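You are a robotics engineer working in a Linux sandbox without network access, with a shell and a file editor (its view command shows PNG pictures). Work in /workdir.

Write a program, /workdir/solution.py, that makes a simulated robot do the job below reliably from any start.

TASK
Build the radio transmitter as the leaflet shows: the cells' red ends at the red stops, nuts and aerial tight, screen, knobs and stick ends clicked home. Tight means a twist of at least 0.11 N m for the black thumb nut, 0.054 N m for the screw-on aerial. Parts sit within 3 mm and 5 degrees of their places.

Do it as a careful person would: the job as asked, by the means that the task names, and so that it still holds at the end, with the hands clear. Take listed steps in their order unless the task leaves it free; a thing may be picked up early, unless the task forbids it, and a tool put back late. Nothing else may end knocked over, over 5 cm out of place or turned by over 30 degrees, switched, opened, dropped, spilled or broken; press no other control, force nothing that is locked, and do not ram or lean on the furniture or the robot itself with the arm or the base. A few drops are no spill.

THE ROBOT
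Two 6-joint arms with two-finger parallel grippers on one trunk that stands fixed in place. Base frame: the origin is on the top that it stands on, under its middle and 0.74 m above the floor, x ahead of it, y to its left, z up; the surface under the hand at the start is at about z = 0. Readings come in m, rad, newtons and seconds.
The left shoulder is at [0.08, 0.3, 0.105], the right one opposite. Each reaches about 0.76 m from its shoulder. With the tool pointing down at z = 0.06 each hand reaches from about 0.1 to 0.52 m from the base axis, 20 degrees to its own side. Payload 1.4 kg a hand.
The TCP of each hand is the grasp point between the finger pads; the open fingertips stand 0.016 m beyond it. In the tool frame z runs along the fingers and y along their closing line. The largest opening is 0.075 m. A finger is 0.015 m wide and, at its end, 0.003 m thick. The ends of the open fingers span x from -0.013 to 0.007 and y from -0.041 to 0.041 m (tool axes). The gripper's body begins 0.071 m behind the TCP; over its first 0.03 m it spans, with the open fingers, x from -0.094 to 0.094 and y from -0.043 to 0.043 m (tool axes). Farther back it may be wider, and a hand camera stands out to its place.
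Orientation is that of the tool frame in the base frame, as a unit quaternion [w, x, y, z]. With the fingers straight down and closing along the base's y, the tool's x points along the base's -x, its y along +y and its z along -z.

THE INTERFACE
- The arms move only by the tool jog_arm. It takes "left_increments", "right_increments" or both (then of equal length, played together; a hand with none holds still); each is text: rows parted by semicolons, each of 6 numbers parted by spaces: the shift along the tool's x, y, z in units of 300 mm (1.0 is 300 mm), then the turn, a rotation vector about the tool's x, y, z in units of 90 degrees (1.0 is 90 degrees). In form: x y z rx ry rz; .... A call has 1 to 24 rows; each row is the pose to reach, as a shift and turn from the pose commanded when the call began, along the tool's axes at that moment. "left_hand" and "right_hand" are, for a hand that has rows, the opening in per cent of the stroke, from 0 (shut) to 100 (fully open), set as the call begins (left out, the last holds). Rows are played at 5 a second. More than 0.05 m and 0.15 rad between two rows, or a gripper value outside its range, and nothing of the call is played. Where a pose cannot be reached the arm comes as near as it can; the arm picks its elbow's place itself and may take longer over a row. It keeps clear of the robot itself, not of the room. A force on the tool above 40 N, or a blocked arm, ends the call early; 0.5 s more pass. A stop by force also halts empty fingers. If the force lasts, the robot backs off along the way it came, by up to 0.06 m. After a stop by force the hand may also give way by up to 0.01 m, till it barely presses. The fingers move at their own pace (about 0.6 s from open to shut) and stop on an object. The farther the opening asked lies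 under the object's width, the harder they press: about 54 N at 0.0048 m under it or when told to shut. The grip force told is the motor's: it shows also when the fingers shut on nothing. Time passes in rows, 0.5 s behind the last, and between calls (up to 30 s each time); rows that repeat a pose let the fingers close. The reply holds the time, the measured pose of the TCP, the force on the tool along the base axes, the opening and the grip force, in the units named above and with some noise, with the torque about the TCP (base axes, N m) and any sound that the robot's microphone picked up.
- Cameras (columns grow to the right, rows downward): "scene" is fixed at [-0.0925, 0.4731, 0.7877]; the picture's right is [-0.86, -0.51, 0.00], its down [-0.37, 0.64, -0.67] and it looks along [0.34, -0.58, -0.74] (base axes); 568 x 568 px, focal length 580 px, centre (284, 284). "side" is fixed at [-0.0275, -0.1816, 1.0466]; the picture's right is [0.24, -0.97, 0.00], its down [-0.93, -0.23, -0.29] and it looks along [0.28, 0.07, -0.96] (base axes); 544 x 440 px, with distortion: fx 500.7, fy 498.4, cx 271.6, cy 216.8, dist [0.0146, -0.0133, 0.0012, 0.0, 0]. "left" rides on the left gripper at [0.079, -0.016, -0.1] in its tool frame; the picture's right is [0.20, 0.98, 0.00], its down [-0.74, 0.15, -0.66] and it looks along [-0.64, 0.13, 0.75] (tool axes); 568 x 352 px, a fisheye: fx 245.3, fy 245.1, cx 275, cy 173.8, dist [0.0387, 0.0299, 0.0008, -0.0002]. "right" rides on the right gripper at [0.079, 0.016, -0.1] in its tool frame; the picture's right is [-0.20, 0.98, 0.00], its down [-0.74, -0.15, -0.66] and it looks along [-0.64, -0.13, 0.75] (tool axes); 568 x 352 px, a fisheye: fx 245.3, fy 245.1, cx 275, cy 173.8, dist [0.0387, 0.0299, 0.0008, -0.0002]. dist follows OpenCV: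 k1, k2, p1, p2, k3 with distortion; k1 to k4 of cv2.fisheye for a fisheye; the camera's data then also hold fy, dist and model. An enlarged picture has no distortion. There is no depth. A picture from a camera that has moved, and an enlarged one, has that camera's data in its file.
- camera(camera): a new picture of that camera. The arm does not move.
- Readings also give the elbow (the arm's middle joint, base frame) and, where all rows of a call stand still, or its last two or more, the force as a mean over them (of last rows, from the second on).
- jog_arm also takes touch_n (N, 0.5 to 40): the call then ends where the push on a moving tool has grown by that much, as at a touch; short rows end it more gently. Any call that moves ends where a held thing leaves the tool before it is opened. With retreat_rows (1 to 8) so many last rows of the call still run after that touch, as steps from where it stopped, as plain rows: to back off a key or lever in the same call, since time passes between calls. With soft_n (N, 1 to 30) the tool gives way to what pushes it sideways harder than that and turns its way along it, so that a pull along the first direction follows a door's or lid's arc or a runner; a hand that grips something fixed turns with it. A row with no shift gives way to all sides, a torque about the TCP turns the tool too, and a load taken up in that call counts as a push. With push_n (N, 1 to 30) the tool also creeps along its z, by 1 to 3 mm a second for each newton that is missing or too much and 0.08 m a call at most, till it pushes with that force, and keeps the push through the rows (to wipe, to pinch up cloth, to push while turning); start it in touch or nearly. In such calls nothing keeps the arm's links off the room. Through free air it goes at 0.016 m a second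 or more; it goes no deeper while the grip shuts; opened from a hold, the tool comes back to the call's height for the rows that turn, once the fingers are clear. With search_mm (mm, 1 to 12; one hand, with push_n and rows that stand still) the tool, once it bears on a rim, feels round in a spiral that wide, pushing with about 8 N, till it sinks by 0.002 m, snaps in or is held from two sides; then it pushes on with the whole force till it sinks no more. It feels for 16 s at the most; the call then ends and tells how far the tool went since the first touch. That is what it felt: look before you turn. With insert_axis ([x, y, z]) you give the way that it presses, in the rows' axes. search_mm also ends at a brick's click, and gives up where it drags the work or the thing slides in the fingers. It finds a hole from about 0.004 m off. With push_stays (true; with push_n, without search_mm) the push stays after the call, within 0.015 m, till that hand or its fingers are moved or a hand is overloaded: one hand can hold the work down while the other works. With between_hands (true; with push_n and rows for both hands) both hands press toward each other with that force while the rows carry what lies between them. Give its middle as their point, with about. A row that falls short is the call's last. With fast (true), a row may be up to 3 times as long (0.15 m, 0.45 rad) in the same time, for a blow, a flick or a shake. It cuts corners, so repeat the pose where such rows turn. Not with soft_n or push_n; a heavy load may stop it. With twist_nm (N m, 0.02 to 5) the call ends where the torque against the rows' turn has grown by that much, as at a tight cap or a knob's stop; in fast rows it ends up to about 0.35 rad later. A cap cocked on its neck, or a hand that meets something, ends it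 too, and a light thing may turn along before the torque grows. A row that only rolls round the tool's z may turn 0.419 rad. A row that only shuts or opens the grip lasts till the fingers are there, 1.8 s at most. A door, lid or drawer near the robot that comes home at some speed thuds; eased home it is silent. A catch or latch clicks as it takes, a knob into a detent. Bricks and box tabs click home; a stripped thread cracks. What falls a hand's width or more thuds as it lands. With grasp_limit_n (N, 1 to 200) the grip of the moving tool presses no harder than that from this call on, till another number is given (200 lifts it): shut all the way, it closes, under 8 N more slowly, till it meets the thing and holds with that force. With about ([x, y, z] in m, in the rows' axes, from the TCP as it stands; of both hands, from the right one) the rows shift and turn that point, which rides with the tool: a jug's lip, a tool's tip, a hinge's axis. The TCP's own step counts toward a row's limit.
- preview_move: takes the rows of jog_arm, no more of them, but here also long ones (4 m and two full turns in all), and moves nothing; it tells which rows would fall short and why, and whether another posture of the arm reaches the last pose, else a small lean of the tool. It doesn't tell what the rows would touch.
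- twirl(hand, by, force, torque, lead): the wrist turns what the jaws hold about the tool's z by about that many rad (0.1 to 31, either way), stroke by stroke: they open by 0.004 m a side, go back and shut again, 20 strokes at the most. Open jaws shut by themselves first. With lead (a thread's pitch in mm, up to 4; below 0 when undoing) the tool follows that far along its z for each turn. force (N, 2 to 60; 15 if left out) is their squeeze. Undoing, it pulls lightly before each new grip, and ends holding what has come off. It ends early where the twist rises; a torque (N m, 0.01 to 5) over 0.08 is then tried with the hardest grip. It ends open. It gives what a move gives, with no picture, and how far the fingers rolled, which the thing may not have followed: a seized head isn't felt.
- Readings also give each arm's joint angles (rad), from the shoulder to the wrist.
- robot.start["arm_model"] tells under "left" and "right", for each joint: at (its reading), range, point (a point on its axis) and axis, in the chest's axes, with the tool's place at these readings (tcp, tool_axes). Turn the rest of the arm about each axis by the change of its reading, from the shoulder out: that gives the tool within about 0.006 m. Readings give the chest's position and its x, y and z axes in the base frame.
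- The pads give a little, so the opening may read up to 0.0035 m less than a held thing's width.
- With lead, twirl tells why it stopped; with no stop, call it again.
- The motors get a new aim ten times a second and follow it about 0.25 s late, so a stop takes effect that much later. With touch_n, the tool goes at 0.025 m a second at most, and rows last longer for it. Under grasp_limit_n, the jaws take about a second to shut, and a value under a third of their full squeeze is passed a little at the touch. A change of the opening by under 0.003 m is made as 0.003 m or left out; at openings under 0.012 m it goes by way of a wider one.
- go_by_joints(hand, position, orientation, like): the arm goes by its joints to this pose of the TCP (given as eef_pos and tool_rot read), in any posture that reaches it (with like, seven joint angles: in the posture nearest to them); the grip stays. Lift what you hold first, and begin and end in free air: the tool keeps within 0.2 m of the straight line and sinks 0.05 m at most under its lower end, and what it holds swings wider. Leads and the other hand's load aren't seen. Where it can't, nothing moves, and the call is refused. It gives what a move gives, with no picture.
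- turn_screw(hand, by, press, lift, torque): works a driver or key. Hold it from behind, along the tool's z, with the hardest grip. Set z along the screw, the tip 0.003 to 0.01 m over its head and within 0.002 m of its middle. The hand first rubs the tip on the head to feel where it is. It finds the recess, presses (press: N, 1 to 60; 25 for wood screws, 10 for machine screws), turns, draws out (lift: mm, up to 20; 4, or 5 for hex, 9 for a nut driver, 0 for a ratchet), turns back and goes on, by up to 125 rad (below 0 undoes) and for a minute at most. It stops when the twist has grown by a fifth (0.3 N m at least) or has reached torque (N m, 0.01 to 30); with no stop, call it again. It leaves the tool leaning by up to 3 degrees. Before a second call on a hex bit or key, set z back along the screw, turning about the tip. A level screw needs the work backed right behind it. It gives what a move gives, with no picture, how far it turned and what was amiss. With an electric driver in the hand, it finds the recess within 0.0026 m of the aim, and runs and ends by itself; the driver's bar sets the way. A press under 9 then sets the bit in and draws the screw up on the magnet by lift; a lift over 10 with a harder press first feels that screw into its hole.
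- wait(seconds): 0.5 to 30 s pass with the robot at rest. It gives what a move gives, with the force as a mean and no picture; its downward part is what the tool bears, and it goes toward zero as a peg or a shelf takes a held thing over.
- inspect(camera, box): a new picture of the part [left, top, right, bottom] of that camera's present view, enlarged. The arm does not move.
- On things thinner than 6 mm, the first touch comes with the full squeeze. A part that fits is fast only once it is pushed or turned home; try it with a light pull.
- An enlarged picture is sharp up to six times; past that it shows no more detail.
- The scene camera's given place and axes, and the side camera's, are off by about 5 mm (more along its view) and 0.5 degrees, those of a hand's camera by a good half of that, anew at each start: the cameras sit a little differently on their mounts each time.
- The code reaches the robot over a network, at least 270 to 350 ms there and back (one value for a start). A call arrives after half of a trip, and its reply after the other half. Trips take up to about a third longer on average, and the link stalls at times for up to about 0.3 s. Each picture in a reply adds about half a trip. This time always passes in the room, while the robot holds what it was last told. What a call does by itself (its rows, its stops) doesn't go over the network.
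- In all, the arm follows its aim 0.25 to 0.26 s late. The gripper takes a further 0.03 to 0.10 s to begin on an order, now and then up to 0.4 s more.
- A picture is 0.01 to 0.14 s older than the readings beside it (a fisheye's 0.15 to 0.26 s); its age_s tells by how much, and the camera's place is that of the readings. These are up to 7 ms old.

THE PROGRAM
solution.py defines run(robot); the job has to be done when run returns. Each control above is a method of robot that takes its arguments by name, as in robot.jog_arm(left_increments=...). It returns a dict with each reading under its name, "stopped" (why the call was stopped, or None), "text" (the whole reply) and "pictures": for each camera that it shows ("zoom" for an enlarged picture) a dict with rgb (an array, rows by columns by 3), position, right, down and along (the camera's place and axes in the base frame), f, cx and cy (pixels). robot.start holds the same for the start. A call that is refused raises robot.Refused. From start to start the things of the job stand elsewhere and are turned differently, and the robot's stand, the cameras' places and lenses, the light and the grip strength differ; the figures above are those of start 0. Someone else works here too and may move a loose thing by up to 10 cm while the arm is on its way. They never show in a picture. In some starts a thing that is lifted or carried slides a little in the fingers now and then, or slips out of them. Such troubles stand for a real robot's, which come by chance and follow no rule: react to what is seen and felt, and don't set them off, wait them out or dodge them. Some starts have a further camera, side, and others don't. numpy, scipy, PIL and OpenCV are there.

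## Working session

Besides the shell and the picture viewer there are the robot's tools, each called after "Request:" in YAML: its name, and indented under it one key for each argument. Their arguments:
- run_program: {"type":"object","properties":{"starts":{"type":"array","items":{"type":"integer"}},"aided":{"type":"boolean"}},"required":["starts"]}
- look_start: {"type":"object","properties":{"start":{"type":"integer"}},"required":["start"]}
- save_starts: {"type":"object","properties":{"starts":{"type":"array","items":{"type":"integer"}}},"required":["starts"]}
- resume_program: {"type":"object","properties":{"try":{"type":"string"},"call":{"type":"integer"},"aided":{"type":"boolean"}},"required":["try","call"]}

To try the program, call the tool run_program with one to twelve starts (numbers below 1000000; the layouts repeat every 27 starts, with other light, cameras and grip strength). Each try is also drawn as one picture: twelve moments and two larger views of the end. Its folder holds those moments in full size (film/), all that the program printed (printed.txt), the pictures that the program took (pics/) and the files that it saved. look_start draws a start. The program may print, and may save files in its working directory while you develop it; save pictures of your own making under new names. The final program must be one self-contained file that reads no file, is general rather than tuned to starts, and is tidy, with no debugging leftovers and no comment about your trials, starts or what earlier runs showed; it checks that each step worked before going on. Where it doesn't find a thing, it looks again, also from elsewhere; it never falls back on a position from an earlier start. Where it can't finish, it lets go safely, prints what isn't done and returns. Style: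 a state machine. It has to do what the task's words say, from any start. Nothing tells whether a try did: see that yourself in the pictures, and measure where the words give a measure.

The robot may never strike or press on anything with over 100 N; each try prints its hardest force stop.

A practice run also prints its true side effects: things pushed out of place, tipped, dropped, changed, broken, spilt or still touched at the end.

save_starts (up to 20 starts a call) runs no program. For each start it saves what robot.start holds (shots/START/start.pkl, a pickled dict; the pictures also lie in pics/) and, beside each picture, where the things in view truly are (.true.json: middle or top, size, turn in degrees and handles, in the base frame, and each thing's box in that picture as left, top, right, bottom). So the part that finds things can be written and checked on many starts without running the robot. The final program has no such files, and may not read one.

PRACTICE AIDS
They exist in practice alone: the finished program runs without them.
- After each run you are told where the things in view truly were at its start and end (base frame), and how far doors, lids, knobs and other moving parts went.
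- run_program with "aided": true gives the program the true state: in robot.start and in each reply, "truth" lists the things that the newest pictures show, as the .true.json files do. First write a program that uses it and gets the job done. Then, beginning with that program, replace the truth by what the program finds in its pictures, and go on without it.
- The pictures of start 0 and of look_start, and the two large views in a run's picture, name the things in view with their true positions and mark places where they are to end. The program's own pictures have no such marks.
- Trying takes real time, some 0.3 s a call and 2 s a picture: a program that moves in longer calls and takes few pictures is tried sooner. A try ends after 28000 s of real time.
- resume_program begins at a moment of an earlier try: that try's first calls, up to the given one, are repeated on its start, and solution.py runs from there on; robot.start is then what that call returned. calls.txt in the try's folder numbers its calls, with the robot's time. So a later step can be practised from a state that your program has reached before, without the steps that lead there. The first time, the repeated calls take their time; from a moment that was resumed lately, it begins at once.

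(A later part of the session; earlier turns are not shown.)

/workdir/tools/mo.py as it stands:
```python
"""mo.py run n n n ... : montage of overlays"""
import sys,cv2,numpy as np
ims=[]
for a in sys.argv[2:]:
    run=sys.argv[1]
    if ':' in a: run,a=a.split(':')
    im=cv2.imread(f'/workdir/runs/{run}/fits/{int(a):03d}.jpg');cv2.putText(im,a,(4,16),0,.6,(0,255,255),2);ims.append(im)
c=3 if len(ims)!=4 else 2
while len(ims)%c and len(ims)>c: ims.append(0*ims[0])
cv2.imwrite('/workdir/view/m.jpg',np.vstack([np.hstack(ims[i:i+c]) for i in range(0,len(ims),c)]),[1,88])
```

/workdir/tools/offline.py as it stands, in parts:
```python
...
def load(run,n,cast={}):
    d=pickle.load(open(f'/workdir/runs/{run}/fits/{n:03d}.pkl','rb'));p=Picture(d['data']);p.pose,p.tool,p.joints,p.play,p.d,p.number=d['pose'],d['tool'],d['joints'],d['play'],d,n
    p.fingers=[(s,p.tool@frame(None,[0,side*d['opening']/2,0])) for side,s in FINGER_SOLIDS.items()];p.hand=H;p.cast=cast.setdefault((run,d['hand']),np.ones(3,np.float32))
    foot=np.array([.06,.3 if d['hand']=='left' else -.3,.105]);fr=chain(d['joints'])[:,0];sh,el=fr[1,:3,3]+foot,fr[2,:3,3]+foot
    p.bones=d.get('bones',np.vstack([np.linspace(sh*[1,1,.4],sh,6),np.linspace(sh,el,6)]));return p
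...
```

```bash
cd /workdir; cat src/e_arm.py src/f_world.py; cat src/z_dev.py
```

```text
# ---------------------------------------------------------------- the arms and how far their readings are off

SHOULDER, UPPER_ARM, FOREARM, WRIST, TOOL = 0.02, 0.264, (-0.06, 0, 0.245), 0.074, (0.044, 0, 0.1664)
LINKS = ((2, (0, 0, 0)), (1, (SHOULDER, 0, 0)), (1, (0, 0, UPPER_ARM)), (1, FOREARM), (0, (0, 0, WRIST)), (2, (0, 0, 0)))
LIMITS = np.array([[-2.58, 2.58], [-1.536, 2.059], [0.035, 3.054], [-1.536, 1.536], [-1.536, 1.536], [-2.059, 2.059]])
MASSES = ((1, 1.47, (0, 0, 0.13)), (2, 1.0, (-0.05, 0, 0.12)), (3, 0.47, (0, 0, 0.05)), (4, 0.4, (0, 0, 0.02)),
          (5, 0.7, (0.01, 0, 0.07)))
STIFFNESS = np.array([80, 80, 80, 9, 9, 9])
TRAIL = np.array([0.16, 0.36, 0.23, 0.17, 0.21, 0.25]) * DEG
PLAY = 0.1 * DEG


def chain(joints):
    """The frames of the six links and of the tool, seen from the arm's foot, for rows of joint angles."""
    joints = np.atleast_2d(joints)
    frames = np.tile(np.eye(4), (7, len(joints), 1, 1))
    for number, (axis, offset) in enumerate(LINKS):
        first, second, step = (axis + 1) % 3, (axis + 2) % 3, frames[number]
        step[:, first, first] = step[:, second, second] = np.cos(joints[:, number])
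        step[:, second, first] = np.sin(joints[:, number])
        step[:, first, second] = -step[:, second, first]
        step[:, :3, 3] = offset
        if number:
            frames[number] = frames[number - 1] @ step
    frames[6] = frames[5] @ frame(None, TOOL)
    return frames


def joint_axes(frames):
    return np.array([frames[number, :, :3, axis] for number, (axis, _) in enumerate(LINKS)])


def weight_torques(frames):
    torques = np.zeros(frames.shape[1:2] + (6,))
    axes = joint_axes(frames)
    for link, mass, centre in MASSES:
        lever = frames[link, :, :3, :3] @ centre + frames[link, :, :3, 3] - frames[:link + 1, :, :3, 3]
        moment = lever[..., 0] * axes[:link + 1, :, 1] - lever[..., 1] * axes[:link + 1, :, 0]
        torques[:, :link + 1] += 9.81 * mass * moment.T
    return torques


def joints_for(poses):
    """The joint angles for tool poses seen from the arm's foot; the arm is stretched where one is too far."""
    x, y, z = np.moveaxis(poses[..., :3, 3] - poses[..., :3, :3] @ TOOL, -1, 0)
    swing = np.arctan2(y, x)
    cos, sin = np.cos(swing)[..., None], np.sin(swing)[..., None]
    ahead, aside = cos * poses[..., 0, :3] + sin * poses[..., 1, :3], cos * poses[..., 1, :3] - sin * poses[..., 0, :3]
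    pitch = np.arctan2(ahead[..., 2], poses[..., 2, 2]) % (2 * np.pi)
    out, up = np.hypot(x, y) - SHOULDER - WRIST * np.sin(pitch), z - WRIST * np.cos(pitch)
    forearm = math.hypot(FOREARM[0], FOREARM[2])
    bend = np.arccos(np.clip((out ** 2 + up ** 2 - UPPER_ARM ** 2 - forearm ** 2) / (2 * UPPER_ARM * forearm), -1, 1))
    shoulder = np.arctan2(out, up) - np.arctan2(forearm * np.sin(bend), UPPER_ARM + forearm * np.cos(bend))
    elbow = bend + math.atan2(-FOREARM[0], FOREARM[2])
    return np.stack([swing, shoulder, elbow, pitch - shoulder - elbow, -np.arcsin(np.clip(aside[..., 2], -1, 1)),
                     np.arctan2(aside[..., 0], aside[..., 1])], -1)


def joint_room(joints):
    """How far, in rad, the arm is from a joint's stop or from being stretched."""
    return np.minimum(np.minimum(joints - LIMITS[:, 0], LIMITS[:, 1] - joints).min(-1), (joints[..., 2] - 0.45) / 2)


def lead_for(swing):
    """How far a motor's aim has to lie past its goal to make up for the friction, after so long a swing."""
    lead = 0
    for _ in range(8):
        lead = TRAIL * np.tanh(0.8 * (swing + lead) / TRAIL)
    return lead


def strain_for(joints, force):
    """How far the motors' aims have to lie past the joints for the tool to press with a force, and with no torque."""
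    frames = chain(joints)
    torques = np.cross(joint_axes(frames), frames[6, :, :3, 3] - frames[:6, :, :3, 3]) @ force
    return (torques.T / STIFFNESS).reshape(np.shape(joints))


def in_rows(corners, shift, turn):
    """Joint angles along straight lines through the corners, with no more than that shift and turn of the tool between two."""
    path = []
    for start, end in zip(corners, corners[1:]):
        shares = np.linspace(0, 1, 100)
        poses = chain(start + np.outer(shares, end - start))[6]
        turns = np.linalg.norm(np.diff(poses[:, :3, :3], axis=0), axis=(1, 2)) / 2 ** 0.5
        rows = np.r_[0, np.cumsum(np.maximum(norm(np.diff(poses[:, :3, 3], axis=0)) / shift, turns / turn) + 1e-9)]
        count = int(rows[-1]) + 1
        path += list(start + np.outer(np.interp(np.arange(1, count + 1) * rows[-1] / count, rows, shares), end - start))
    return path


class Arm:
    """Turns the motors' readings into true poses and back.

    The errors are the joints' offsets, their sag under weight, the shift and tilt of the arm's foot,
    and the shift and turn of the camera about the fingertips.
    """

    USUAL = np.r_[np.zeros(6), np.array([0, 0.06, -0.08, 0.55, 0.85, 0.1]) * DEG, 0, 0, -3 * MM, 0, -0.9 * DEG, np.zeros(6)]
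    SPREAD = np.r_[np.array([0.6, 0.8, 1.5, 2.5, 2.0, 2.0, 0.01, 0.06, 0.15, 0.3, 0.4, 0.15]) * DEG,
                   np.array([10, 3, 2]) * MM, [0.4 * DEG] * 2, [0.25 * MM] * 3, [0.3 * DEG] * 3]

    def __init__(self, foot, mount):
        self.foot, self.mount, self.errors = np.array(foot), mount, self.USUAL.copy()

    def stand(self):
        return frame(rot([*self.errors[15:17], 0]), self.foot + self.errors[12:15])

    def camera(self):
        """The camera's pose in the tool frame."""
        tips = frame(None, [0, 0, FINGERTIP])
        return nudged(tips, self.errors[17:]) @ inverse(tips) @ self.mount

    def give(self, joints, play=0.0):
        """How far the links stand from where the motors are."""
        give = self.errors[:6] + self.errors[6:12] * weight_torques(chain(joints))
        give[:, 0] += play
        return give

    def links(self, joints, play=0.0):
        return self.stand() @ chain(joints + self.give(joints, play))

    def joints(self, poses, play=0.0):
        """The motors' angles that bring the tool to true poses."""
        links = joints_for(inverse(self.stand()) @ poses)
        return links - self.give(links - self.give(links), play).reshape(links.shape)

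    def rates(self, joints, frames, points):
        """How points that the camera carries along shift and turn with each error."""
        count, tool = len(points), frames[6]
        tips = tool[:, :3, 3] + FINGERTIP * tool[:, :3, 2]
        outer, own = np.tile(np.eye(3)[:, None], (1, count, 1)), tool[:, :3, :3].transpose(2, 0, 1)

        def turning(axes, pivots):
            return np.concatenate([np.cross(axes, points - pivots), axes], 2)

        def shifting(axes):
            return np.concatenate([axes, 0 * axes], 2)

        by_joints = turning(joint_axes(frames), frames[:6, :, :3, 3])
        return np.concatenate([by_joints, by_joints * weight_torques(chain(joints)).T[..., None], shifting(outer),
                               turning(outer[:2], self.foot), shifting(own), turning(own, tips)]).transpose(1, 2, 0)


class Calibration:
    """Finds the arms' errors from sightings of things that stand upright on the table."""

    def __init__(self, arms):
        self.arms, self.sightings, self.spots = arms, {arm: [] for arm in arms}, []
        self.doubt = np.diag(np.tile(Arm.SPREAD, len(arms)) ** 2)

    def new_spot(self, pose):
        self.spots.append([pose[0, 3], pose[1, 3], heading(pose[:3, 0])])
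        return len(self.spots) - 1

    def pose_of(self, spot):
        x, y, yaw = self.spots[spot]
        return frame(rot_z(yaw), [x, y, 0])

    def add(self, arm, joints, play, spot, seen, doubt):
        """Notes a thing's pose and its covariance, both in the camera's frame."""
        self.sightings[arm].append((joints, play, spot, seen, doubt))

    def errors_of(self, arm):
        first = len(Arm.SPREAD) * self.arms.index(arm)
        return np.arange(first, first + len(Arm.SPREAD))

    def doubt_at(self, arm, joints, point):
        """The covariance of a pose at that point, as the arm's camera would report it."""
        rates = arm.rates(joints, arm.links(joints), point[None])[0]
        return rates @ self.doubt[np.ix_(*[self.errors_of(arm)] * 2)] @ rates.T

    def solve(self, rounds=2):
        shared = len(Arm.SPREAD) * len(self.arms)
        for _ in range(rounds):
            prior = np.r_[np.tile(Arm.SPREAD, len(self.arms)) ** -2, np.ones(3 * len(self.spots))]
            normal, pull = np.diag(prior), np.zeros(len(prior))
            for arm in self.arms:
                own = self.errors_of(arm)
                pull[own] = (Arm.USUAL - arm.errors) * prior[own]
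                for spot, rates, weight, miss in self.misses(arm):
                    columns = np.r_[own, shared + 3 * spot + np.arange(3)]
                    rates = np.c_[rates, -np.eye(6)[:, [0, 1, 5]]]
                    weighted = rates.T @ weight / (1 + miss @ weight @ miss / 25)
                    normal[np.ix_(columns, columns)] += weighted @ rates
                    pull[columns] += weighted @ miss
            doubt = np.linalg.inv(normal)
            step, self.doubt = doubt @ pull, doubt[:shared, :shared]
            for arm in self.arms:
                arm.errors = arm.errors + step[self.errors_of(arm)]
            self.spots = list(np.reshape(self.spots, (-1, 3)) + step[shared:].reshape(-1, 3))

    def misses(self, arm):
        if not self.sightings[arm]:
            return []
        joints, play, spots, seen, doubts = map(np.array, zip(*self.sightings[arm]))
        frames = arm.links(joints, play)
        cameras = frames[6] @ arm.camera()
        poses, standing = cameras @ seen, np.array(self.spots)[spots]
        turns = Rotation.from_rotvec(standing[:, 2:] * UP) * Rotation.from_matrix(poses[:, :3, :3]).inv()
        misses = np.c_[standing * [1, 1, 0] - poses[:, :3, 3], turns.as_rotvec()]
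        axes = np.array([both_axes(camera) for camera in cameras])
        weights = np.linalg.inv(axes @ doubts @ axes.transpose(0, 2, 1))
        return zip(spots, arm.rates(joints, frames, poses[:, :3, 3]), weights, misses)


# ---------------------------------------------------------------- what stands on the table

class Thing:
    """A loose thing. doubt is how far, in m, it may be from its pose; spot numbers it for the calibration."""

    def __init__(self, kind, pose, doubt):
        self.kind, self.shape, self.pose, self.doubt, self.spot = kind, kind.shape, pose, doubt, None

    @property
    def middle(self):
        return carry(self.pose, self.shape.middle)

    @property
    def rested(self):
        """Its pose as the table or the tray gives it, free of the small errors of a sighting."""
        if self.kind is CELL and self.middle[2] > 11 * MM or carry(self.pose, self.shape.corners)[:, 2].min() > 3 * MM:
            return self.pose
        pose, rest = max(itertools.product(self.kind.spins(self.pose), self.kind.stances),
                         key=lambda pair: pair[0][2, :3] @ pair[1][2, :3])
        tilt = np.cross(pose[:3, :3] @ rest[2, :3], UP)
        return shifted(self.kind.resting(rot(tilt) @ pose[:3, :3]), self.middle * [1, 1, 0])

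    def put(self, pose, doubt):
        self.pose, self.doubt, self.spot = pose, doubt, None


def disc(radius):
    steps = np.arange(-int(radius), int(radius) + 1)
    return (np.hypot(*np.meshgrid(steps, steps)) <= radius).astype(np.uint8)


class Relief:
    """The heights over the table in cells of 1 mm, and widened copies of them for bulkier parts of the arms."""

    CORNER, CELLS, TALL = np.array([-0.4, -1.0]), (1240, 1900), 1.0

    def __init__(self, room, feet, things):
        heights = np.zeros(self.CELLS, np.float32)
        hulls = [carry(thing.pose, solid.corners) for thing in things for solid in thing.shape.solids]
        for corners in sorted(hulls, key=lambda hull: hull[:, 2].max()):
            self.draw(heights, corners)
        heights = np.maximum(heights, room)
        self.wide = cv2.dilate(cv2.dilate(heights, np.ones((9, 9)))[::8, ::8], disc(5))
        self.exact = heights = np.maximum(heights, feet)
        self.fine = cv2.dilate(heights, disc(1.5))
        self.coarse = cv2.dilate(cv2.dilate(heights, np.ones((3, 3)))[::2, ::2], disc(3))

    @classmethod
    def draw(cls, heights, corners):
        cells = np.rint((corners[:, 1::-1] - cls.CORNER[::-1]) / MM * 16).astype(np.int32)
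        cv2.fillConvexPoly(heights, cv2.convexHull(cells), float(corners[:, 2].max()), shift=4)

    def over(self, heights, points):
        """How high the lowest of the points is over one of the maps."""
        cells = np.rint((points[..., :2] - self.CORNER) / (MM * round(self.CELLS[0] / len(heights)))).astype(int)
        cells = np.clip(cells, 0, np.array(heights.shape) - 1)
        return (points[..., 2] - heights[cells[..., 0], cells[..., 1]]).min(-1)


def opened(mask, radius):
    return cv2.morphologyEx(mask.astype(np.uint8), cv2.MORPH_OPEN, disc(max(radius, 1))) > 0


def widened(mask, radius):
    return cv2.dilate(mask.astype(np.uint8), disc(radius)) > 0


class Chart:
    """What is known of the table and the room round it, in cells of 4 mm."""

    PITCH, UNSEEN, FRONT = 4 * MM, 70 * MM, 0.47

    def __init__(self, feet, wall):
        self.post, self.plates = np.zeros((2,) + Relief.CELLS, np.float32)
        Relief.draw(self.post, circle(0, 0, 65, 108))
        Relief.draw(self.post, oblong(-150, 0, 1000, 350, 60))
        for x, y, _ in np.array(feet) / MM:
            Relief.draw(self.plates, oblong(x, y, 2, 73, 201, 6))
            Relief.draw(self.plates, circle(x, y, 150, 84))
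        self.fixed = (self.post + self.plates)[::4, ::4] > 0
        self.x, self.y = np.indices(self.fixed.shape) * self.PITCH + Relief.CORNER[:, None, None]
        self.points = np.stack([self.x, self.y, 0 * self.x], 2)
        reach = np.min([norm(self.points[..., :2] - foot[:2]) for foot in feet], 0)
        self.bench = (self.x > 0) & (self.y < 0.63) & (reach < 0.58) & ~self.fixed
        self.bare, self.explained, self.wall = np.zeros_like(self.fixed), np.zeros_like(self.fixed), wall
        self.update([])

    def cell(self, point):
        return tuple(np.clip(np.rint((point[:2] - Relief.CORNER) / self.PITCH), 0, np.array(self.x.shape) - 1).astype(int))

    def add(self, picture, table, shown):
        """Notes where a picture shows the table, and gives the cells of which it shows the whole surroundings."""
        pixels = picture.project(self.points)
        inside = picture.holds(pixels) & (unit(picture.pose[:3, 3] - self.points)[..., 2] > 0.4)
        u, v = np.moveaxis(np.clip(np.rint(pixels), 0, picture.size - 1).astype(int), 2, 0)
        self.bare |= opened(inside & table[v, u], 2)
        return ~widened(~(inside & shown[v, u] | self.fixed), 6)

    def around(self, point, radius):
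        return self.bench & (norm(self.points[..., :2] - point[:2]) < radius)

    def update(self, things):
        """Takes what is neither bare nor explained for a foreign thing, for a wall, or for the leaflet that leans away."""
        covered = np.zeros(Relief.CELLS, np.float32)
        for thing in things:
            Relief.draw(covered, carry(thing.pose, thing.shape.corners))
        self.explained |= covered[::4, ::4] > 0
        unknown = ~(self.bare | self.fixed | self.explained)
        wide = widened(opened(unknown, 11), 3) & unknown
        self.wall = min([self.wall, *self.y[0, self.bare.sum(0) > 25] + 0.01])
        self.walled = wide & ((self.x > self.FRONT) | (self.y < self.wall))
        self.open = self.bench & widened(~self.walled, 9)
        self.puzzling = opened(unknown & self.bench & ~self.walled & ~widened(self.explained, 2), 1)
        foot = np.maximum.accumulate(np.where(self.walled, 0, self.x), 0)
        foreign = wide | opened(unknown, 2) & ~widened(self.explained, 10)
        heights = np.where(self.walled, np.minimum(0.02 + 4 * (self.x - foot), 0.3), foreign * self.UNSEEN)
        heights[(self.y < self.wall) | wide & (self.x > 0.68)] = Relief.TALL
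        self.room = np.maximum(np.kron(heights.astype(np.float32), np.ones((4, 4), np.float32)), self.post)

    def relief(self, things, blanket=0.0):
        return Relief(np.maximum(self.room, np.float32(blanket)), self.plates, things)


# ================================================================ development only
import os, pickle, time, traceback
SC = np.array([1e3, 1e3, 1e3, 57.3, 57.3, 57.3])
np.set_printoptions(precision=2, suppress=True, linewidth=200)
DEV = dict(n=0, t0=time.time(), log=open('log.txt', 'w'), job=None, calls=0, pics=[])
def note(*a):
    j = DEV['job']
    print('%4d %6.1f' % (DEV['calls'], j.body.reply['time_s'] if j else 0), *[round(x, 3) if isinstance(x, float) else x for x in a], file=DEV['log'], flush=True)
def _wrap(owner, name):
    def deco(f):
        old = owner[name] if isinstance(owner, dict) else getattr(owner, name)
        new = lambda *a, **k: f(old, *a, **k)
        new.__name__ = name
        owner.__setitem__(name, new) if isinstance(owner, dict) else setattr(owner, name, new)
    return deco
@_wrap(Body, 'call')
def _(old, self, control, **k):
    DEV['calls'] += 1
    try: r = old(self, control, **k)
    except Exception as e:
        note('REFUSED', control, str(e)[:200]); raise
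    h = k.get('hand') or ('left' if 'left_increments' in k else 'right')
    extra = {a: b for a, b in k.items() if 'increments' not in a}
    if r['stopped'] or 'out of reach' in r['text'] or 'heard' in r['text'] or extra.get(h + '_hand') == 0 and 'twist_nm' not in extra:
        txt = ' | '.join(l for l in r['text'].split('\n') if not l.startswith(('left', 'right', 'chest', 'time_s', 'truth', 'stops so far')))
        note('  ', control, h, extra, 'F', r[h + '_force'], 'T', r[h + '_torque'][2], 'op', r[h + '_opening'], r[h + '_grip_force'], 'STOP' if r['stopped'] else '', txt[:420])
    return r
@_wrap(Hand, 'glide')
def _(old, self, pose, *a, **k):
    d = gap(pose, self.pose); r = old(self, pose, *a, **k); note('   glide', (d * SC)[:3], 'left', gap(pose, self.pose) * SC); return r
@_wrap(Hand, 'take_aim')
def _(old, self):
    if self.aim is None: note('   take_aim', self.name, 'sag', np.degrees(self.sag))
    return old(self)
@_wrap(Hand, 'travel')
def _(old, self, way, *a, **k):
    r = old(self, way, *a, **k); note('   travel', self.name, len(way), 'q', self.joints, 'left', gap(self.arm.links(way[-1], self.play)[6, 0], self.pose) * SC); return r
def _flush():
    p = DEV.get('pic')
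    if p is not None:
        os.makedirs('fits', exist_ok=True)
        im = (255 * (p.rgb / 255.) ** .75).astype(np.uint8); rec = []
        for (shape, fit), col in zip(p.drawn.values(), ((0, 255, 0), (255, 0, 255), (255, 255, 0), (0, 255, 255)) * 20):
            rec.append((shape.name, fit.pose, fit.score, fit.picture_pose))
            if hasattr(fit, 'outline'):
                keep = p.pose; p.pose = fit.picture_pose
                for u, v in np.clip(np.rint(fit.outline.drawn(fit.pose)[0]), 0, p.size - 1).astype(int): im[v, u] = col
                p.pose = keep
        cv2.imwrite('fits/%03d.jpg' % p.number, im[..., ::-1], [1, 92])
        pickle.dump(dict(data=p.data, hand=p.hand.name, joints=p.joints, play=p.play, pose=p.pose, tool=p.tool, opening=p.opening, fits=rec, state=p.state, truth=p.truth, mount=p.hand.arm.mount, errors=p.hand.arm.errors), open('fits/%03d.pkl' % p.number, 'wb'))
    DEV['pic'] = None
@_wrap(Picture, '__init__')
def _(old, self, data):
    old(self, data); self.data = data; self.drawn = {}
@_wrap(Hand, 'picture')
def _(old, self, *a, **k):
    _flush(); DEV['calls'] += 1; DEV['n'] += 1
    p = DEV['pic'] = old(self, *a, **k); p.number = DEV['n']; p.opening = self.opening; p.state = DEV.get('state'); p.truth = DEV.get('truth'); return p
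@_wrap(Body, 'overview')
def _(old, self, *a):
    DEV['calls'] += 1; return old(self, *a)
@_wrap(Fit, '__init__')
def _(old, self, picture, shape, *a, **k):
    old(self, picture, shape, *a, **k); self.picture_pose = picture.pose
    if id(shape) not in picture.drawn or picture.drawn[id(shape)][1].score < self.score: picture.drawn[id(shape)] = shape, self
Shape.name = '?'
for _k in list(globals().values()):
    if isinstance(_k, Kind): _k.shape.name = _k.name
@_wrap(globals(), 'trim_camera')
def _(old, hand):
    m = hand.arm.mount; r = old(hand); note('trim', hand.name, DEV['pic'].drawn[id(FINGER_RIMS)][1].score, gap(hand.arm.mount, m) * SC); return r
@_wrap(Sight, 'locate')
def _(old, self, picture, thing, *a, **k):
    b = thing.pose; r = old(self, picture, thing, *a, **k); f = picture.drawn[id(thing.shape)][1]; r_ = r; r = bool(r)
    note(' pic', picture.number, 'locate', thing.kind.name, r, f.score, f.count, 'moved', gap(thing.pose, b) * SC, 'z %.1f tilt %.2f' % (thing.pose[2, 3] * 1e3, np.degrees(np.arccos(min(thing.pose[2, 2], 1))))); return r_
@_wrap(Sight, 'weigh_load')
def _(old, self, picture, *a, **k):
    h = picture.hand; b = h.anchor; r = old(self, picture, *a, **k)
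    note(' pic', picture.number, 'load', h.load.kind.name, r, picture.drawn[id(h.load.shape)][1].score, 'off', gap(h.in_hand, b) * SC, 'SLID' if h.anchor is not b else ''); return r
@_wrap(Planner, 'transfer')
def _(old, self, thing, goals, *a, **k):
    t = time.process_time(); r = old(self, thing, goals, *a, **k)
    note('plan', thing.kind.name, thing.middle, len(goals), '%.1fs' % (time.process_time() - t), r[0] and [(s.hand.name, s.grip.lean, 'rough' * s.grip.rough, round(s.grip.width * 1e3), round(s.opening * 1e3), round(float(s.cost), 2), s.part[:3, 3]) for s in r]); return r
@_wrap(globals(), 'find')
def _(old, pictures, kind, known, chart, sway, least, *a):
    t = time.process_time(); r = old(pictures, kind, known, chart, sway, .5, *a)
    note('find', kind.name, len(pictures), '%.1fs' % (time.process_time() - t), *['%.2f %s z%.1f' % (w, x.middle[:2].round(3).tolist(), x.pose[2, 2]) for w, x in r[:4]]); return [x for x in r if x[0] > least]
@_wrap(globals(), 'merit')
def _(old, *a):
    r = old(*a)
    if DEV['state'][0] == 'approach': note('merit', r)
    return r
@_wrap(Job, 'sweep')
def _(old, self, *a):
    r = old(self, *a); c = self.chart; note('sweep', [p.number for p in r], 'wall', float(c.wall))
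    cv2.imwrite('chart%03d.png' % DEV['n'], np.dstack([c.puzzling * 255, c.bare * 90, np.clip(c.room[::4, ::4] * 900, 0, 255)]).astype(np.uint8)[::-1, ::-1]); return r
class _Robot:
    def __init__(s, r): s.r = r
    def __getattr__(s, n):
        f = getattr(s.r, n)
        if n not in ('camera', 'inspect'): return f
        def g(**k):
            r = f(**k); DEV['truth'] = r.get('truth'); return r
        return g
for _n in 'wake calibrate survey search recover track choose reconsider approach grasp reroute put_aside set_down carry align retry insert push start_thread run_down tighten check withdraw'.split():
    def _state(old, self, _n=_n):
        DEV['job'] = self
        if _n == 'wake' and 'first' in DEV: return DEV['first'](self)
        DEV['state'] = _n, self.steps[0].kind.name if self.steps else ''
        note('==', *DEV['state'], 'pat %.2f real %.0f cpu %.0f' % (self.patience, time.time() - DEV['t0'], time.process_time()), *(['h %.1f' % (self.height * 1e3)] if _n in ('push', 'start_thread', 'check', 'retry') else []))
        if _n == 'choose': _checkpoint(self)
        if DEV.get('stop', lambda j, s: 0)(self, _n) or os.path.exists('/workdir/stop.txt') or time.time() - DEV['t0'] > DEV.get('limit', 4500): return None
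        return DEV.get(_n, old)(self)
    _wrap(Job, _n)(_state)
@_wrap(Hand, 'press')
def _(old, self, force, *a):
    r = old(self, force, *a)
    if force: note('   press', force, gap(self.pose, DEV['job'].over_seat(0)) * SC)
    return r
@_wrap(Hand, 'reaches')
def _(old, self, *a):
    r = old(self, *a); DEV['calls'] += 1
    if not r: note('   ORACLE bars', self.name, a[0][:3, 3])
    return r
@_wrap(Hand, 'stroke')
def _(old, self, path, *a, **k):
    q = self.joints[5]; r = old(self, path, *a, **k); note('   stroke', len(path), 'by %.2f' % (self.joints[5] - q), 'left', gap(self.arm.links(path[-1], self.play)[6, 0], self.pose) * SC); return r
@_wrap(Job, 'go')
def _(old, self, hand, pose, *a):
    r = old(self, hand, pose, *a)
    if not r: note('   NOGO', hand.name, pose[:3, 3])
    return r
@_wrap(Sight, 'refine')
def _(old, self, picture, thing, *a):
    r = old(self, picture, thing, *a); note('   guide', thing.kind.name, r.score, r.count, gap(r.pose, thing.pose) * SC); return r
@_wrap(globals(), 'match')
def _(old, picture, shape, poses, *a):
    r = old(picture, shape, poses, *a)
    if DEV['state'][0] == 'check' and shape is DEV['job'].thing.shape: note('   seated?', shape.name, r.score, gap(r.pose, poses[0]) * SC)
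    return r
def _checkpoint(j):
    os.makedirs('ck', exist_ok=True); cal = j.sight.calibration
    pickle.dump(dict(reading=[h.reading for h in j.body.hands], arms=[(h.arm.mount, h.arm.errors, h.play, h.lens.data) for h in j.body.hands], sightings=[cal.sightings[a] for a in cal.arms], spots=cal.spots, doubt=cal.doubt,
        things=[(t.kind.name, t.pose, t.doubt, t.spot) for t in j.things], steps=[STEPS.index(s) for s in j.steps], seated={STEPS.index(s): j.things.index(t) for s, t in j.seated.items()},
        casts=[h.cast for h in j.body.hands], chart=(np.packbits(j.chart.bare), np.packbits(j.chart.explained), j.chart.wall)), open('ck/%04d.pkl' % DEV['calls'], 'wb'))
def _resume(j):
    ck = pickle.load(open(DEV['ck'], 'rb')); cal = j.sight.calibration; kinds = {k.name: k for k in globals().values() if isinstance(k, Kind)}
    for h, (mount, errors, play, lens), s, cast in zip(j.body.hands, ck['arms'], ck['sightings'], ck['casts']):
        h.arm.mount, h.arm.errors, h.play, h.lens = mount, errors, play, Picture(lens); cal.sightings[h.arm] = s; h.cast[:] = cast
    cal.spots, cal.doubt = ck['spots'], ck['doubt']
    for name, pose, doubt, spot in ck['things']:
        j.things.append(Thing(kinds[name], pose, doubt)); j.things[-1].spot = spot
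    j.steps[:] = [STEPS[i] for i in ck['steps']]; j.seated.update({STEPS[s]: j.things[t] for s, t in ck['seated'].items()})
    c = j.chart; c.bare, c.explained = (np.unpackbits(x)[:c.x.size].reshape(c.x.shape) > 0 for x in ck['chart'][:2]); c.wall = ck['chart'][2]; c.update(j.things)
    DEV['calls'] = int(os.path.basename(DEV['ck'])[:4])
    return j.choose
if os.path.exists('/workdir/resume.txt'):
    DEV['ck'] = open('/workdir/resume.txt').read().strip(); DEV['first'] = _resume
_final = run
def run(robot):
    if 'ck' in DEV:
        for h, a in zip(('left', 'right'), pickle.load(open(DEV['ck'], 'rb'))['arms']):
            if h not in robot.start.setdefault('pictures', {}): robot.start['pictures'][h] = robot.camera(camera=h)['pictures'][h]
    try: _final(_Robot(robot))
    except Exception:
        note(traceback.format_exc()); print(traceback.format_exc()[-600:])
    _flush(); note('end real %.0f cpu %.0f' % (time.time() - DEV['t0'], time.process_time()))
```

```bash
cd /workdir; cat tools/lg.sh; bash tools/lg.sh 021_start135 455 500 xxxx 260
```

```text
# lg.sh run from to [grep -v pattern]
awk -v a=$2 -v b=$3 '$1+0>=a && $1+0<=b' /workdir/runs/$1/log.txt | grep -v "${4:-zzzz}" | sed -E 's/ +/ /g; s/ real [0-9]+ cpu [0-9]+//; s/\[ /[/g; s/ \]/]/g; s/array\(//g; s/; the commanded pose is now the measured one//; s/^ ?([0-9]+) [0-9.]+ /\1 /' | cut -c1-${5:-200}
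455 travel right 5 q [1.1 0.66 1.06 1.31 -0.03 1.71] left [-1.64 -2.21 -0.92 -0.32 0.27 0.17]
456 pic 115 load thumb nut True 0.63 off [0.06 -0.05 -0.58 0.1 -0.25 0.12] 
456 pic 115 locate face shell True 0.751 143 moved [1.14 -0.82 -0.48 0.04 0.14 -0.25] z 17.8 tilt 0.14
456 guide back shell 0.825 19 [0.32 -0.26 0.02 0.02 0. -0.2]
456 == align thumb nut pat 0.97
457 glide [-0.68 -3.44 -2.64] left [-0.55 -0.47 2.05 0.03 0.02 0.08]
458 glide [-0.55 -0.47 -4.1] left [-0.07 -0.46 1.46 0.11 -0.01 0.09]
459 pic 116 load thumb nut True 0.671 off [-0.04 -0.12 -0.23 -0.21 1.16 0.09] 
459 pic 116 locate face shell True 0.755 136 moved [-0.21 0.51 0.02 -0.06 -0.05 -0.01] z 17.8 tilt 0.10
459 guide back shell 0.0 6 [0. 0. 0. 0. 0. 0.]
460 glide [-0.8 0.66 1.85] left [-0.17 -0.62 -1.51 -0.19 0.2 -0.21]
461 glide [-0.17 -0.62 -1.51] left [0.32 -0.26 1.73 0.07 -0.15 -0.03]
462 glide [0.32 -0.26 1.73] left [-0.43 0.47 1.62 -0.01 -0. 0.2]
463 glide [-0.43 0.47 1.62] left [-0.06 -0.64 -1.29 -0.1 0.06 0.09]
463 == insert thumb nut pat 0.97
464 glide [-0.07 -0.64 -5.] left [0.47 0.06 -0.01 -0.04 -0.07 0.1]
465 glide [0.47 0.06 -5.] left [1.27 -0.55 0.55 -0.26 -0.37 0.05]
466 glide [1.26 -0.56 -4.25] left [1.05 -0.43 -3.72 -0.33 -0.24 -0.09]
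467 press 2.5 [-1.44 -0.3 4.08 0.44 0.2 0.04]
467 == start_thread thumb nut pat 0.97 h 4.1
467 == run_down thumb nut pat 0.97
468 stroke 2 by 0.27 left [0.94 0.75 -1.6 0.11 0.05 -0.32]
469 stroke 13 by -3.04 left [-0.5 -0.75 -2.79 -0.59 0.28 0.01]
470 jog_arm right {'twist_nm': 0.12, 'right_hand': 0.0} F [2.0, 7.5, 3.9] T -0.05 op 0.021 53.8 STOP stopped in row 9 (right hand): the torque grew by the amount asked
470 stroke 23 by 0.67 left [-3.25 -8.66 -1.22 -0.13 3.71 -143.09]
470 == tighten thumb nut pat 0.97
470 take_aim right sag [-0.06 0.24 -0.06 0.11 0.04 -0.04]
472 stroke 2 by -0.02 left [-1.69 -5.67 -1.26 -1.77 0.43 0.06]
473 pic 117 locate face shell False 0.334 314 moved [0. 0. 0. 0. 0. 0.] z 17.8 tilt 0.10
474 stroke 2 by -0.00 left [-1.69 -5.67 -1.31 -1.61 0.44 0.]
475 jog_arm right {'right_hand': 0.0} F [0.9, -0.3, -0.4] T -0.02 op 0.021 54.5 
476 press 8 [3.03 7.55 1.53 -0.65 -0.77 128.34]
477 jog_arm right {'twist_nm': 0.2, 'right_hand': 0.0} F [1.3, 4.1, 2.8] T -0.07 op 0.021 54.0 STOP stopped in row 4 (right hand): the torque grew by the amount asked
477 stroke 20 by 0.07 left [-4.7 -7.78 -1.37 -1.91 2.03 -35.58]
477 take_aim right sag [-0.06 0.24 -0.06 0.11 0.04 -0.04]
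479 stroke 2 by -0.07 left [-0.08 -2.3 3.74 -0.48 -0.02 -0.08]
480 jog_arm right {'right_hand': 0.0} F [-2.4, -7.0, 0.3] T 0.03 op 0.02 54.0 
481 press 8 [1.86 4.16 -3.73 -0.36 0.49 128.6]
482 jog_arm right {'twist_nm': 0.2, 'right_hand': 0.0} F [2.7, 5.8, 3.8] T -0.07 op 0.02 53.9 STOP stopped in row 5 (right hand): the torque grew by the amount asked
482 stroke 20 by 0.07 left [-5.1 -7.99 4.23 -1.93 1.5 -35.56]
482 == check thumb nut pat 0.97 h -2.5
482 take_aim right sag [-0.06 0.24 -0.06 0.11 0.04 -0.04]
486 glide [0. 0. 30.] left [-9.24 -31.93 5.61 -8.33 2.39 -0.19]
487 pic 118 locate face shell False 0.229 198 moved [0. 0. 0. 0. 0. 0.] z 17.8 tilt 0.10
487 seated? thumb nut 0.282 [1.01 1.03 11.37 -1.16 1.59 0.02]
487 == choose thumb nut pat 1.00
487 plan thumb nut [0.25 -0.42 0.01] 2 0.0s [('right', 0, '', 22, 36, 0.01, [0.25, -0.42, 0.])), ('right', 0, '', 22, 36, 0.0, [0.1 , 0.04, 0.04]))]
487 == approach thumb nut pat 0.97
487 take_aim right sag [-0.06 0.15 -0. 0.06 -0.02 -0.04]
492 travel right 2 q [-0.6 -0.06 2.03 1.07 -0.02 0.12] left [0.82 -0.74 -0.81 0.53 0.14 0.08]
493 pic 119 locate thumb nut True 0.678 290 moved [2.14 -1.92 1.03 -0.22 -0. 5.41] z 1.1 tilt 0.22
493 merit 0.754
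493 == grasp thumb nut pat 0.97
494 glide [2.75 -2.88 -45.72] left [-0.08 0.08 -0.45 -0.18 -0.09 0.01]
495 glide [-0.08 0.08 -14.45] left [-0.25 0.32 -0.22 0.03 0.2 -0.01]
496 jog_arm right {'right_hand': 0.0} F [-0.2, -0.8, -0.1] T -0.02 op 0.021 54.5 
497 glide [0. 0. 25.] left [-0.36 0.17 -0.57 -0.01 -0. -0.06]
498 pic 120 load thumb nut True 0.597 off [0.52 0.04 -1.98 -0.11 -0.88 -0.02] 
498 == carry thumb nut pat 0.97
499 travel right 5 q [1.5 0.46 1.38 1.2 -0.03 0.01] left [0.99 -0.03 -0.53 -0.35 -0.11 -0.12]
500 pic 121 load thumb nut True 0.647 off [0.28 -0.07 -1.44 -0.26 0.78 0.02] SLID
500 pic 121 locate face shell False 0.264 226 moved [0. 0. 0. 0. 0. 0.] z 17.8 tilt 0.10
500 == track thumb nut pat 0.97
```

```bash
cd /workdir; ls runs/021_start135 runs/021_start135/film; sed -n 466,490p runs/021_start135/calls.txt | cut -c1-200; cat src/i_look.py
```

```text
runs/021_start135:
calls.txt
chart042.png
chart053.png
chart150.png
chart156.png
ck
film
film.png
fits
log.txt
pics
printed.txt
solution.py

runs/021_start135/film:
00_0s.png
01_45s.png
02_107s.png
03_177s.png
04_297s.png
05_458s.png
06_640s.png
07_835s.png
08_1030s.png
09_1271s.png
10_1568s.png
11_1860s.png
466 832.9 s jog_arm
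467 834.7 s jog_arm
468 837.4 s jog_arm
469 841.4 s jog_arm
470 844.7 s jog_arm
471 845.9 s go_by_joints
472 847.6 s jog_arm
473 848.2 s inspect
474 850.2 s jog_arm
475 852.0 s jog_arm
476 853.8 s jog_arm
477 855.6 s jog_arm
478 856.8 s go_by_joints
479 858.6 s jog_arm
480 860.4 s jog_arm
481 862.4 s jog_arm
482 864.3 s jog_arm
483 865.5 s go_by_joints
484 866.9 s jog_arm
485 868.3 s jog_arm
486 870.3 s jog_arm
487 870.8 s inspect
488 872.4 s go_by_joints
489 873.8 s jog_arm
490 874.2 s preview_move


# ---------------------------------------------------------------- measuring things with the hands' cameras

FINGER_RIMS = Shape([finger_outline(-1), finger_outline(1), block(-44, 0, -82, -68, 76, 90, "dark", lines=False)], 0.4)
FIRM = 0.42


def looking_postures():
    """Joint angles, spread by chance, that hold the tool over the table and pointing more or less down."""
    joints = np.random.default_rng(0).uniform([-1.9, -0.55, 0.6, -0.3, -0.9, -1.95], [1.9, 1.1, 2.6, 1.43, 0.9, 1.95], (120000, 6))
    tools = np.vstack([chain(rows)[6] for rows in np.split(joints, 12)])
    return joints[(tools[:, 2, 2] < -0.35) & (np.abs(tools[:, 2, 3] - 0.09) < 0.12)]


POSTURES = looking_postures()
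POSTURE_TOOLS, POSTURE_ARMS = chain(POSTURES)[6], chain(POSTURES)[1, :, :3] @ [0, 0, 0.08, 1]


def spread_of(shifts, turns, axes=None):
    """The covariance of a pose from spreads in mm and degrees along the axes of a pose."""
    turn = np.eye(6) if axes is None else both_axes(axes)
    return turn @ np.diag(np.r_[np.array(shifts) * MM, np.array(turns) * DEG] ** 2) @ turn.T


def levered(lever):
    """The matrix that takes a step of a pose to a point that lies a lever from its origin."""
    move = np.eye(6)
    move[:3, 3:] = np.cross(lever, np.eye(3))
    return move


def resting_spread(kind, pose, shift, swing):
    """The covariance of a thing that rests on the table, or on the tray if it is a cell."""
    height, tilt = (3, 8) if kind is CELL else (0.3, 0.15) if abs(pose[2, 2]) > 0.9 else (0.7, 2.5)
    return spread_of([shift / MM, shift / MM, height], [tilt, tilt, swing / DEG])


def trim_camera(hand):
    """Finds where the camera sits on the hand from the open fingers, and tells whether they showed well."""
    picture = hand.picture(carry(hand.pose, FINGER_RIMS.points[FINGER_RIMS.points[:, 2] > -0.012] * [1, 1.3, 1]))
    tones_of(picture)
    picture.pose = hand.arm.mount
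    starts = [slide(picture, FINGER_RIMS, frame(None, depth * MM * picture.pose[:3, 2]), 40)[0] for depth in (0, -3, 3, -6, 6, -9, 9)]
    fit = max((Fit(picture, FINGER_RIMS, start, spread_of([3, 3, 3], [0.3, 0.3, 0.4]), reaches=(8, 6, 4, 2, 2)) for start in starts),
              key=lambda fit: fit.score)
    if fit.score > 0.7:
        hand.arm.mount = inverse(fit.pose) @ hand.arm.mount
    return fit.score > 0.7


def swung(pose, point, angle):
    """The pose turned about the upright through a point of its own."""
    pivot = carry(pose, point)
    return frame(rot_z(angle), pivot) @ shifted(pose, -pivot)


def by_grooves(picture, pose):
    """The pose of a lying stick end, turned end for end if its grooves show on the half that should be smooth."""
    angles = heading(carry(inverse(pose), picture.pose[:3, 3])) + np.linspace(-0.9, 0.9, 25)
    arcs = np.array([np.c_[6.4 * np.cos(angles), 6.4 * np.sin(angles), 0 * angles + z] for z in (3, 5, 7, 14, 16, 18)]) * MM
    tones = picture.sample(picture.tones, picture.project(carry(pose, arcs))).mean(2)
    smooth, grooved = np.abs(np.diff(tones, 2)).reshape(2, -1).mean(1)
    return pose if grooved > smooth else swung(pose, STICK_END.shape.middle, np.pi)


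def brought(pose, covariance, point, eye, target):
    """The likeliest pose near this one whose point lies on the line of sight to a target."""
    across = np.eye(3) - np.outer(*[unit(target - eye)] * 2)
    rates = across @ levered(pose[:3, :3] @ point)[:3]
    gain = covariance @ rates.T @ np.linalg.inv(rates @ covariance @ rates.T + 1e-12 * np.eye(3))
    return nudged(pose, gain @ across @ (eye - carry(pose, point)))


def matches(picture, shape, poses, covariance, screens, keep=2):
    """The fits of a shape from the most promising of the poses, where it is expected to be about at the first."""
    eye = picture.pose[:3, 3]
    reach = 3 * picture.focal[0] / norm(carry(poses[0], shape.middle) - eye) * np.linalg.eigvalsh(covariance[:3, :3])[-1] ** 0.5

    def slid(pose, pixels):
        start, worth = slide(picture, shape, pose, int(np.clip(pixels, 6, 110)), screens)
        return worth, brought(pose, covariance + spread_of([0.5] * 3, [0] * 3), shape.middle, eye, carry(start, shape.middle))

    starts = [slid(pose, reach) for pose in poses]
    if reach > 80:
        starts = [slid(start, 30) for _, start in starts]
    starts = [start for _, start in sorted(starts, key=lambda pair: -pair[0])[:keep]]
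    fits = [Fit(picture, shape, start, covariance, screens, (12, 8, 5, 3, 2) if reach > 30 else (6, 4, 2)) for start in starts]
    return fits + [Fit(picture, shape, poses[0], covariance, screens, (8, 5, 3, 2))] if reach < 30 else fits


def match(*arguments):
    return max(matches(*arguments), key=lambda fit: fit.score)


class Sight:
    """Measures the things on the table and in the hands, and keeps the arms calibrated by what it sees."""

    def __init__(self, body, things):
        self.body, self.things = body, things
        self.calibration = Calibration([hand.arm for hand in body.hands])

    def screens(self, picture, thing):
        """What may hide a part of the thing."""
        others = [other for other in self.things if other.pose is not thing.pose and norm(other.middle - thing.middle) < 0.2]
        hand = picture.hand
        held = [(hand.load.shape.solids, picture.tool @ hand.in_hand)] if hand.load else []
        return picture.fingers + held + [(other.shape.solids, other.pose) for other in others]

    def sway(self, hand, joints, point):
        """The covariance that the doubt about the place of a hand's camera, or of a fixed one, adds to a pose at that point."""
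        return 4 * self.calibration.doubt_at(hand.arm, joints, point) if hand else spread_of([8] * 3, [0.5] * 3)

    def locate(self, picture, thing):
        """Moves the thing to where the picture shows it, and gives the fit; None if it doesn't show."""
        kind, pose, upright = thing.kind, thing.rested, abs(thing.pose[2, 2]) > 0.7
        swing = min(thing.doubt / (0.6 * kind.size), 0.35)
        covariance = resting_spread(kind, pose, thing.doubt, swing) + self.sway(picture.hand, picture.joints, pose[:3, 3])
        step = 5 * MM / kind.size
        yaws = sorted(np.arange(-int(2 * swing / step), int(2 * swing / step) + 1) * step, key=abs)
        poses = [swung(pose, thing.shape.middle, yaw) for yaw in (yaws if kind.turns or not upright else [0])]
        screens = self.screens(picture, thing)
        fit = match(picture, thing.shape, poses, covariance, screens)
        if fit.score < 0.7 and covariance[2, 2] > (5 * MM) ** 2:
            steps = np.random.default_rng(0).multivariate_normal(np.zeros(6), covariance / 2, 40)
            fit = match(picture, thing.shape, [fit.pose] + [nudged(pose, step) for step in steps], covariance, screens, 8)
        if kind is STICK_END and not upright:
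            fit = Fit(picture, thing.shape, by_grooves(picture, fit.pose), covariance, screens, (6, 4, 2, 2))
        if fit.score < FIRM or kind in (BACK, FACE) and (fit.score < 0.5 or fit.count < 60):
            return None
        on_table = pose[2, 3] < 3 * MM and abs(fit.pose[2, 3]) < 8 * MM + 3 * covariance[2, 2] ** 0.5
        thing.pose, thing.doubt = fit.pose, 1.5 * MM
        if kind in (BACK, FACE) and on_table and fit.score > 0.6:
            self.learn(picture, thing, fit)
        return fit

    def refine(self, picture, thing, shifts, turns):
        """The fit of a part that sits in the work with little play, given in mm and degrees."""
        return Fit(picture, thing.shape, thing.pose, spread_of(shifts, turns), self.screens(picture, thing), (8, 5, 3, 2))

    def learn(self, picture, thing, fit):
        if thing.spot is None:
            thing.spot = self.calibration.new_spot(fit.pose)
        ray = unit(fit.pose[:3, 3] - picture.pose[:3, 3])
        covariance = np.linalg.inv(fit.weight + 1e-3 * np.eye(6)) / 2 + spread_of([0.2] * 3, [0.06] * 3)
        covariance[:3, :3] += np.outer(ray, ray) * (0.2 * MM) ** 2
        axes, seen = both_axes(picture.pose), inverse(picture.pose) @ fit.pose
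        self.calibration.add(picture.hand.arm, picture.joints, picture.play, thing.spot, seen, axes.T @ covariance @ axes)
        self.calibration.solve(4)
        self.renew(picture)
        thing.pose = picture.pose @ seen

    @staticmethod
    def renew(picture):
        """Gives a picture the pose that the present calibration tells."""
        arm = picture.hand.arm
        tool = arm.links(picture.joints, picture.play)[6, 0]
        picture.fingers = [(solids, tool @ inverse(picture.tool) @ place) for solids, place in picture.fingers]
        picture.tool, picture.pose = tool, tool @ arm.camera()

    def weigh_load(self, picture):
        """Measures how the load sits between the fingers, and tells whether it is still there."""
        hand, tool = picture.hand, picture.tool
        expected, shape = tool @ hand.anchor, hand.load.shape
        pivot = tool @ frame(None, [0, 0, 12 * MM])
        lever = levered(expected[:3, 3] - pivot[:3, 3])
        ray = tool[:3, :3] @ unit((carry(hand.anchor, shape.middle) - hand.arm.camera()[:3, 3]) * [1, 0, 1])
        snug = lever @ spread_of([0.8, 0.3, 0.5], [0.7, 1.5, 0.7], tool) @ lever.T
        snug[:3, :3] += np.outer(ray, ray) * (1.2 * MM) ** 2
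        fits = {depth: Fit(picture, shape, shifted(expected, depth * MM * ray), snug, picture.fingers, (6, 4, 2, 2)) for depth in (0, -2.5, 2.5)}
        fit = fits[max(fits, key=lambda depth: fits[depth].score - 0.003 * depth ** 2)]
        miss = gap(fit.pose, expected)
        if fit.score < 0.62 or miss @ np.linalg.solve(snug, miss) > 16:
            loose = lever @ spread_of([2.5, 0.3, 4], [1, 12, 1], tool) @ lever.T
            poses = [pivot @ frame(rot_y(swing * DEG)) @ inverse(pivot) @ expected for swing in (0, -6, 6, -13, 13, -22, 22)]
            best = max((match(picture, shape, [shifted(pose, depth * MM * ray) for pose in poses], loose, picture.fingers, 3)
                        for depth in (0, -4, 4, -8, 8)), key=lambda other: other.score)
            if best.score > max(fit.score + 0.05, FIRM):
                fit, hand.anchor = best, inverse(tool) @ best.pose
        if fit.score < 0.8 * FIRM:
            return False
        hand.in_hand = inverse(tool) @ fit.pose
        return True

    def views(self, hand, planner, point, span, distance, margin=0.02):
        """Clear postures in which the hand's camera shows the span round a point from about that distance, and their costs."""
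        cameras = POSTURE_TOOLS @ hand.arm.camera()
        eyes = cameras[:, :3, 3] + hand.foot
        costs = 4 * np.abs(np.log(norm(eyes - point) / distance)) + 3 * np.abs(unit(eyes - point)[:, 2] - 0.93)
        near = np.flatnonzero(costs < 2)
        targets = point + np.vstack([circle(0, 0, 0, 2 * span / MM, 10), circle(0, 0, 0, span / MM, 6), np.zeros((3, 3))])
        rays = targets - eyes[near, None]
        hand.lens.pose = hand.eye
        free = np.ones(hand.lens.size[::-1], np.uint8)
        for solids, place in hand.fingers():
            blot(hand.lens, free, solids, place, 3, 0)
        free[int(0.8 * len(free)):] = 0
        hand.lens.pose = np.eye(4)
        pixels = hand.lens.project(rays @ cameras[near, :3, :3])
        u, v = np.moveaxis(np.clip(pixels, 0, hand.lens.size - 1).astype(int), 2, 0)
        shown = hand.lens.holds(pixels, 8) & (free[v, u] > 0)
        for bone in (hand.foot * [1, 1, 0.4], hand.foot, POSTURE_ARMS[near] + hand.foot):
            shown &= norm(np.cross(unit(rays), (bone - eyes[near])[:, None])) > 0.055
        costs = costs[near] + 5 * (1 - shown.mean(1)) + 0.1 * np.abs(POSTURES[near] - hand.joints).sum(1)
        best = np.argsort(costs)[:120]
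        best = best[planner.leeway(hand, POSTURES[near[best]], hand.opening, margin) >= 0] if len(best) else best
        return POSTURES[near[best]], costs[best]

    def gain(self, hand, joints, point):
        """How much a sighting of the point from there would tell about the arm."""
        doubt = self.calibration.doubt_at(hand.arm, joints, point)
        return np.linalg.slogdet(np.eye(6) + np.linalg.solve(spread_of([0.4] * 3, [0.12] * 3), doubt))[1]
```

```bash
cd /workdir; export OMP_NUM_THREADS=1 OPENBLAS_NUM_THREADS=1; python -c "
import pickle,numpy as np
np.set_printoptions(precision=3,suppress=True)
for n in (115,116,117,118,119):
    d=pickle.load(open('runs/021_start135/fits/%03d.pkl'%n,'rb')); print(n,d['joints'],d['tool'][:3,3],d['opening'])
print(np.degrees(d['errors'][:6]))
"; python tools/mo.py 021_start135 116 117 118
```

```text
115 [ 1.102  0.662  1.056  1.309 -0.031  1.708] [0.235 0.114 0.088] 0.0205
116 [ 1.101  0.651  1.114  1.27  -0.03   1.713] [0.235 0.111 0.077] 0.0205
117 [ 1.24   0.934  0.647  1.421 -0.033 -0.386] [0.237 0.116 0.068] 0.0356
118 [ 1.234  0.988  0.458  1.392 -0.036 -0.315] [0.248 0.151 0.086] 0.0302
119 [-0.604 -0.056  2.034  1.069 -0.015  0.117] [ 0.249 -0.419  0.085] 0.0354
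[-0.325  0.3   -1.213  6.348  1.026 -1.873]
```

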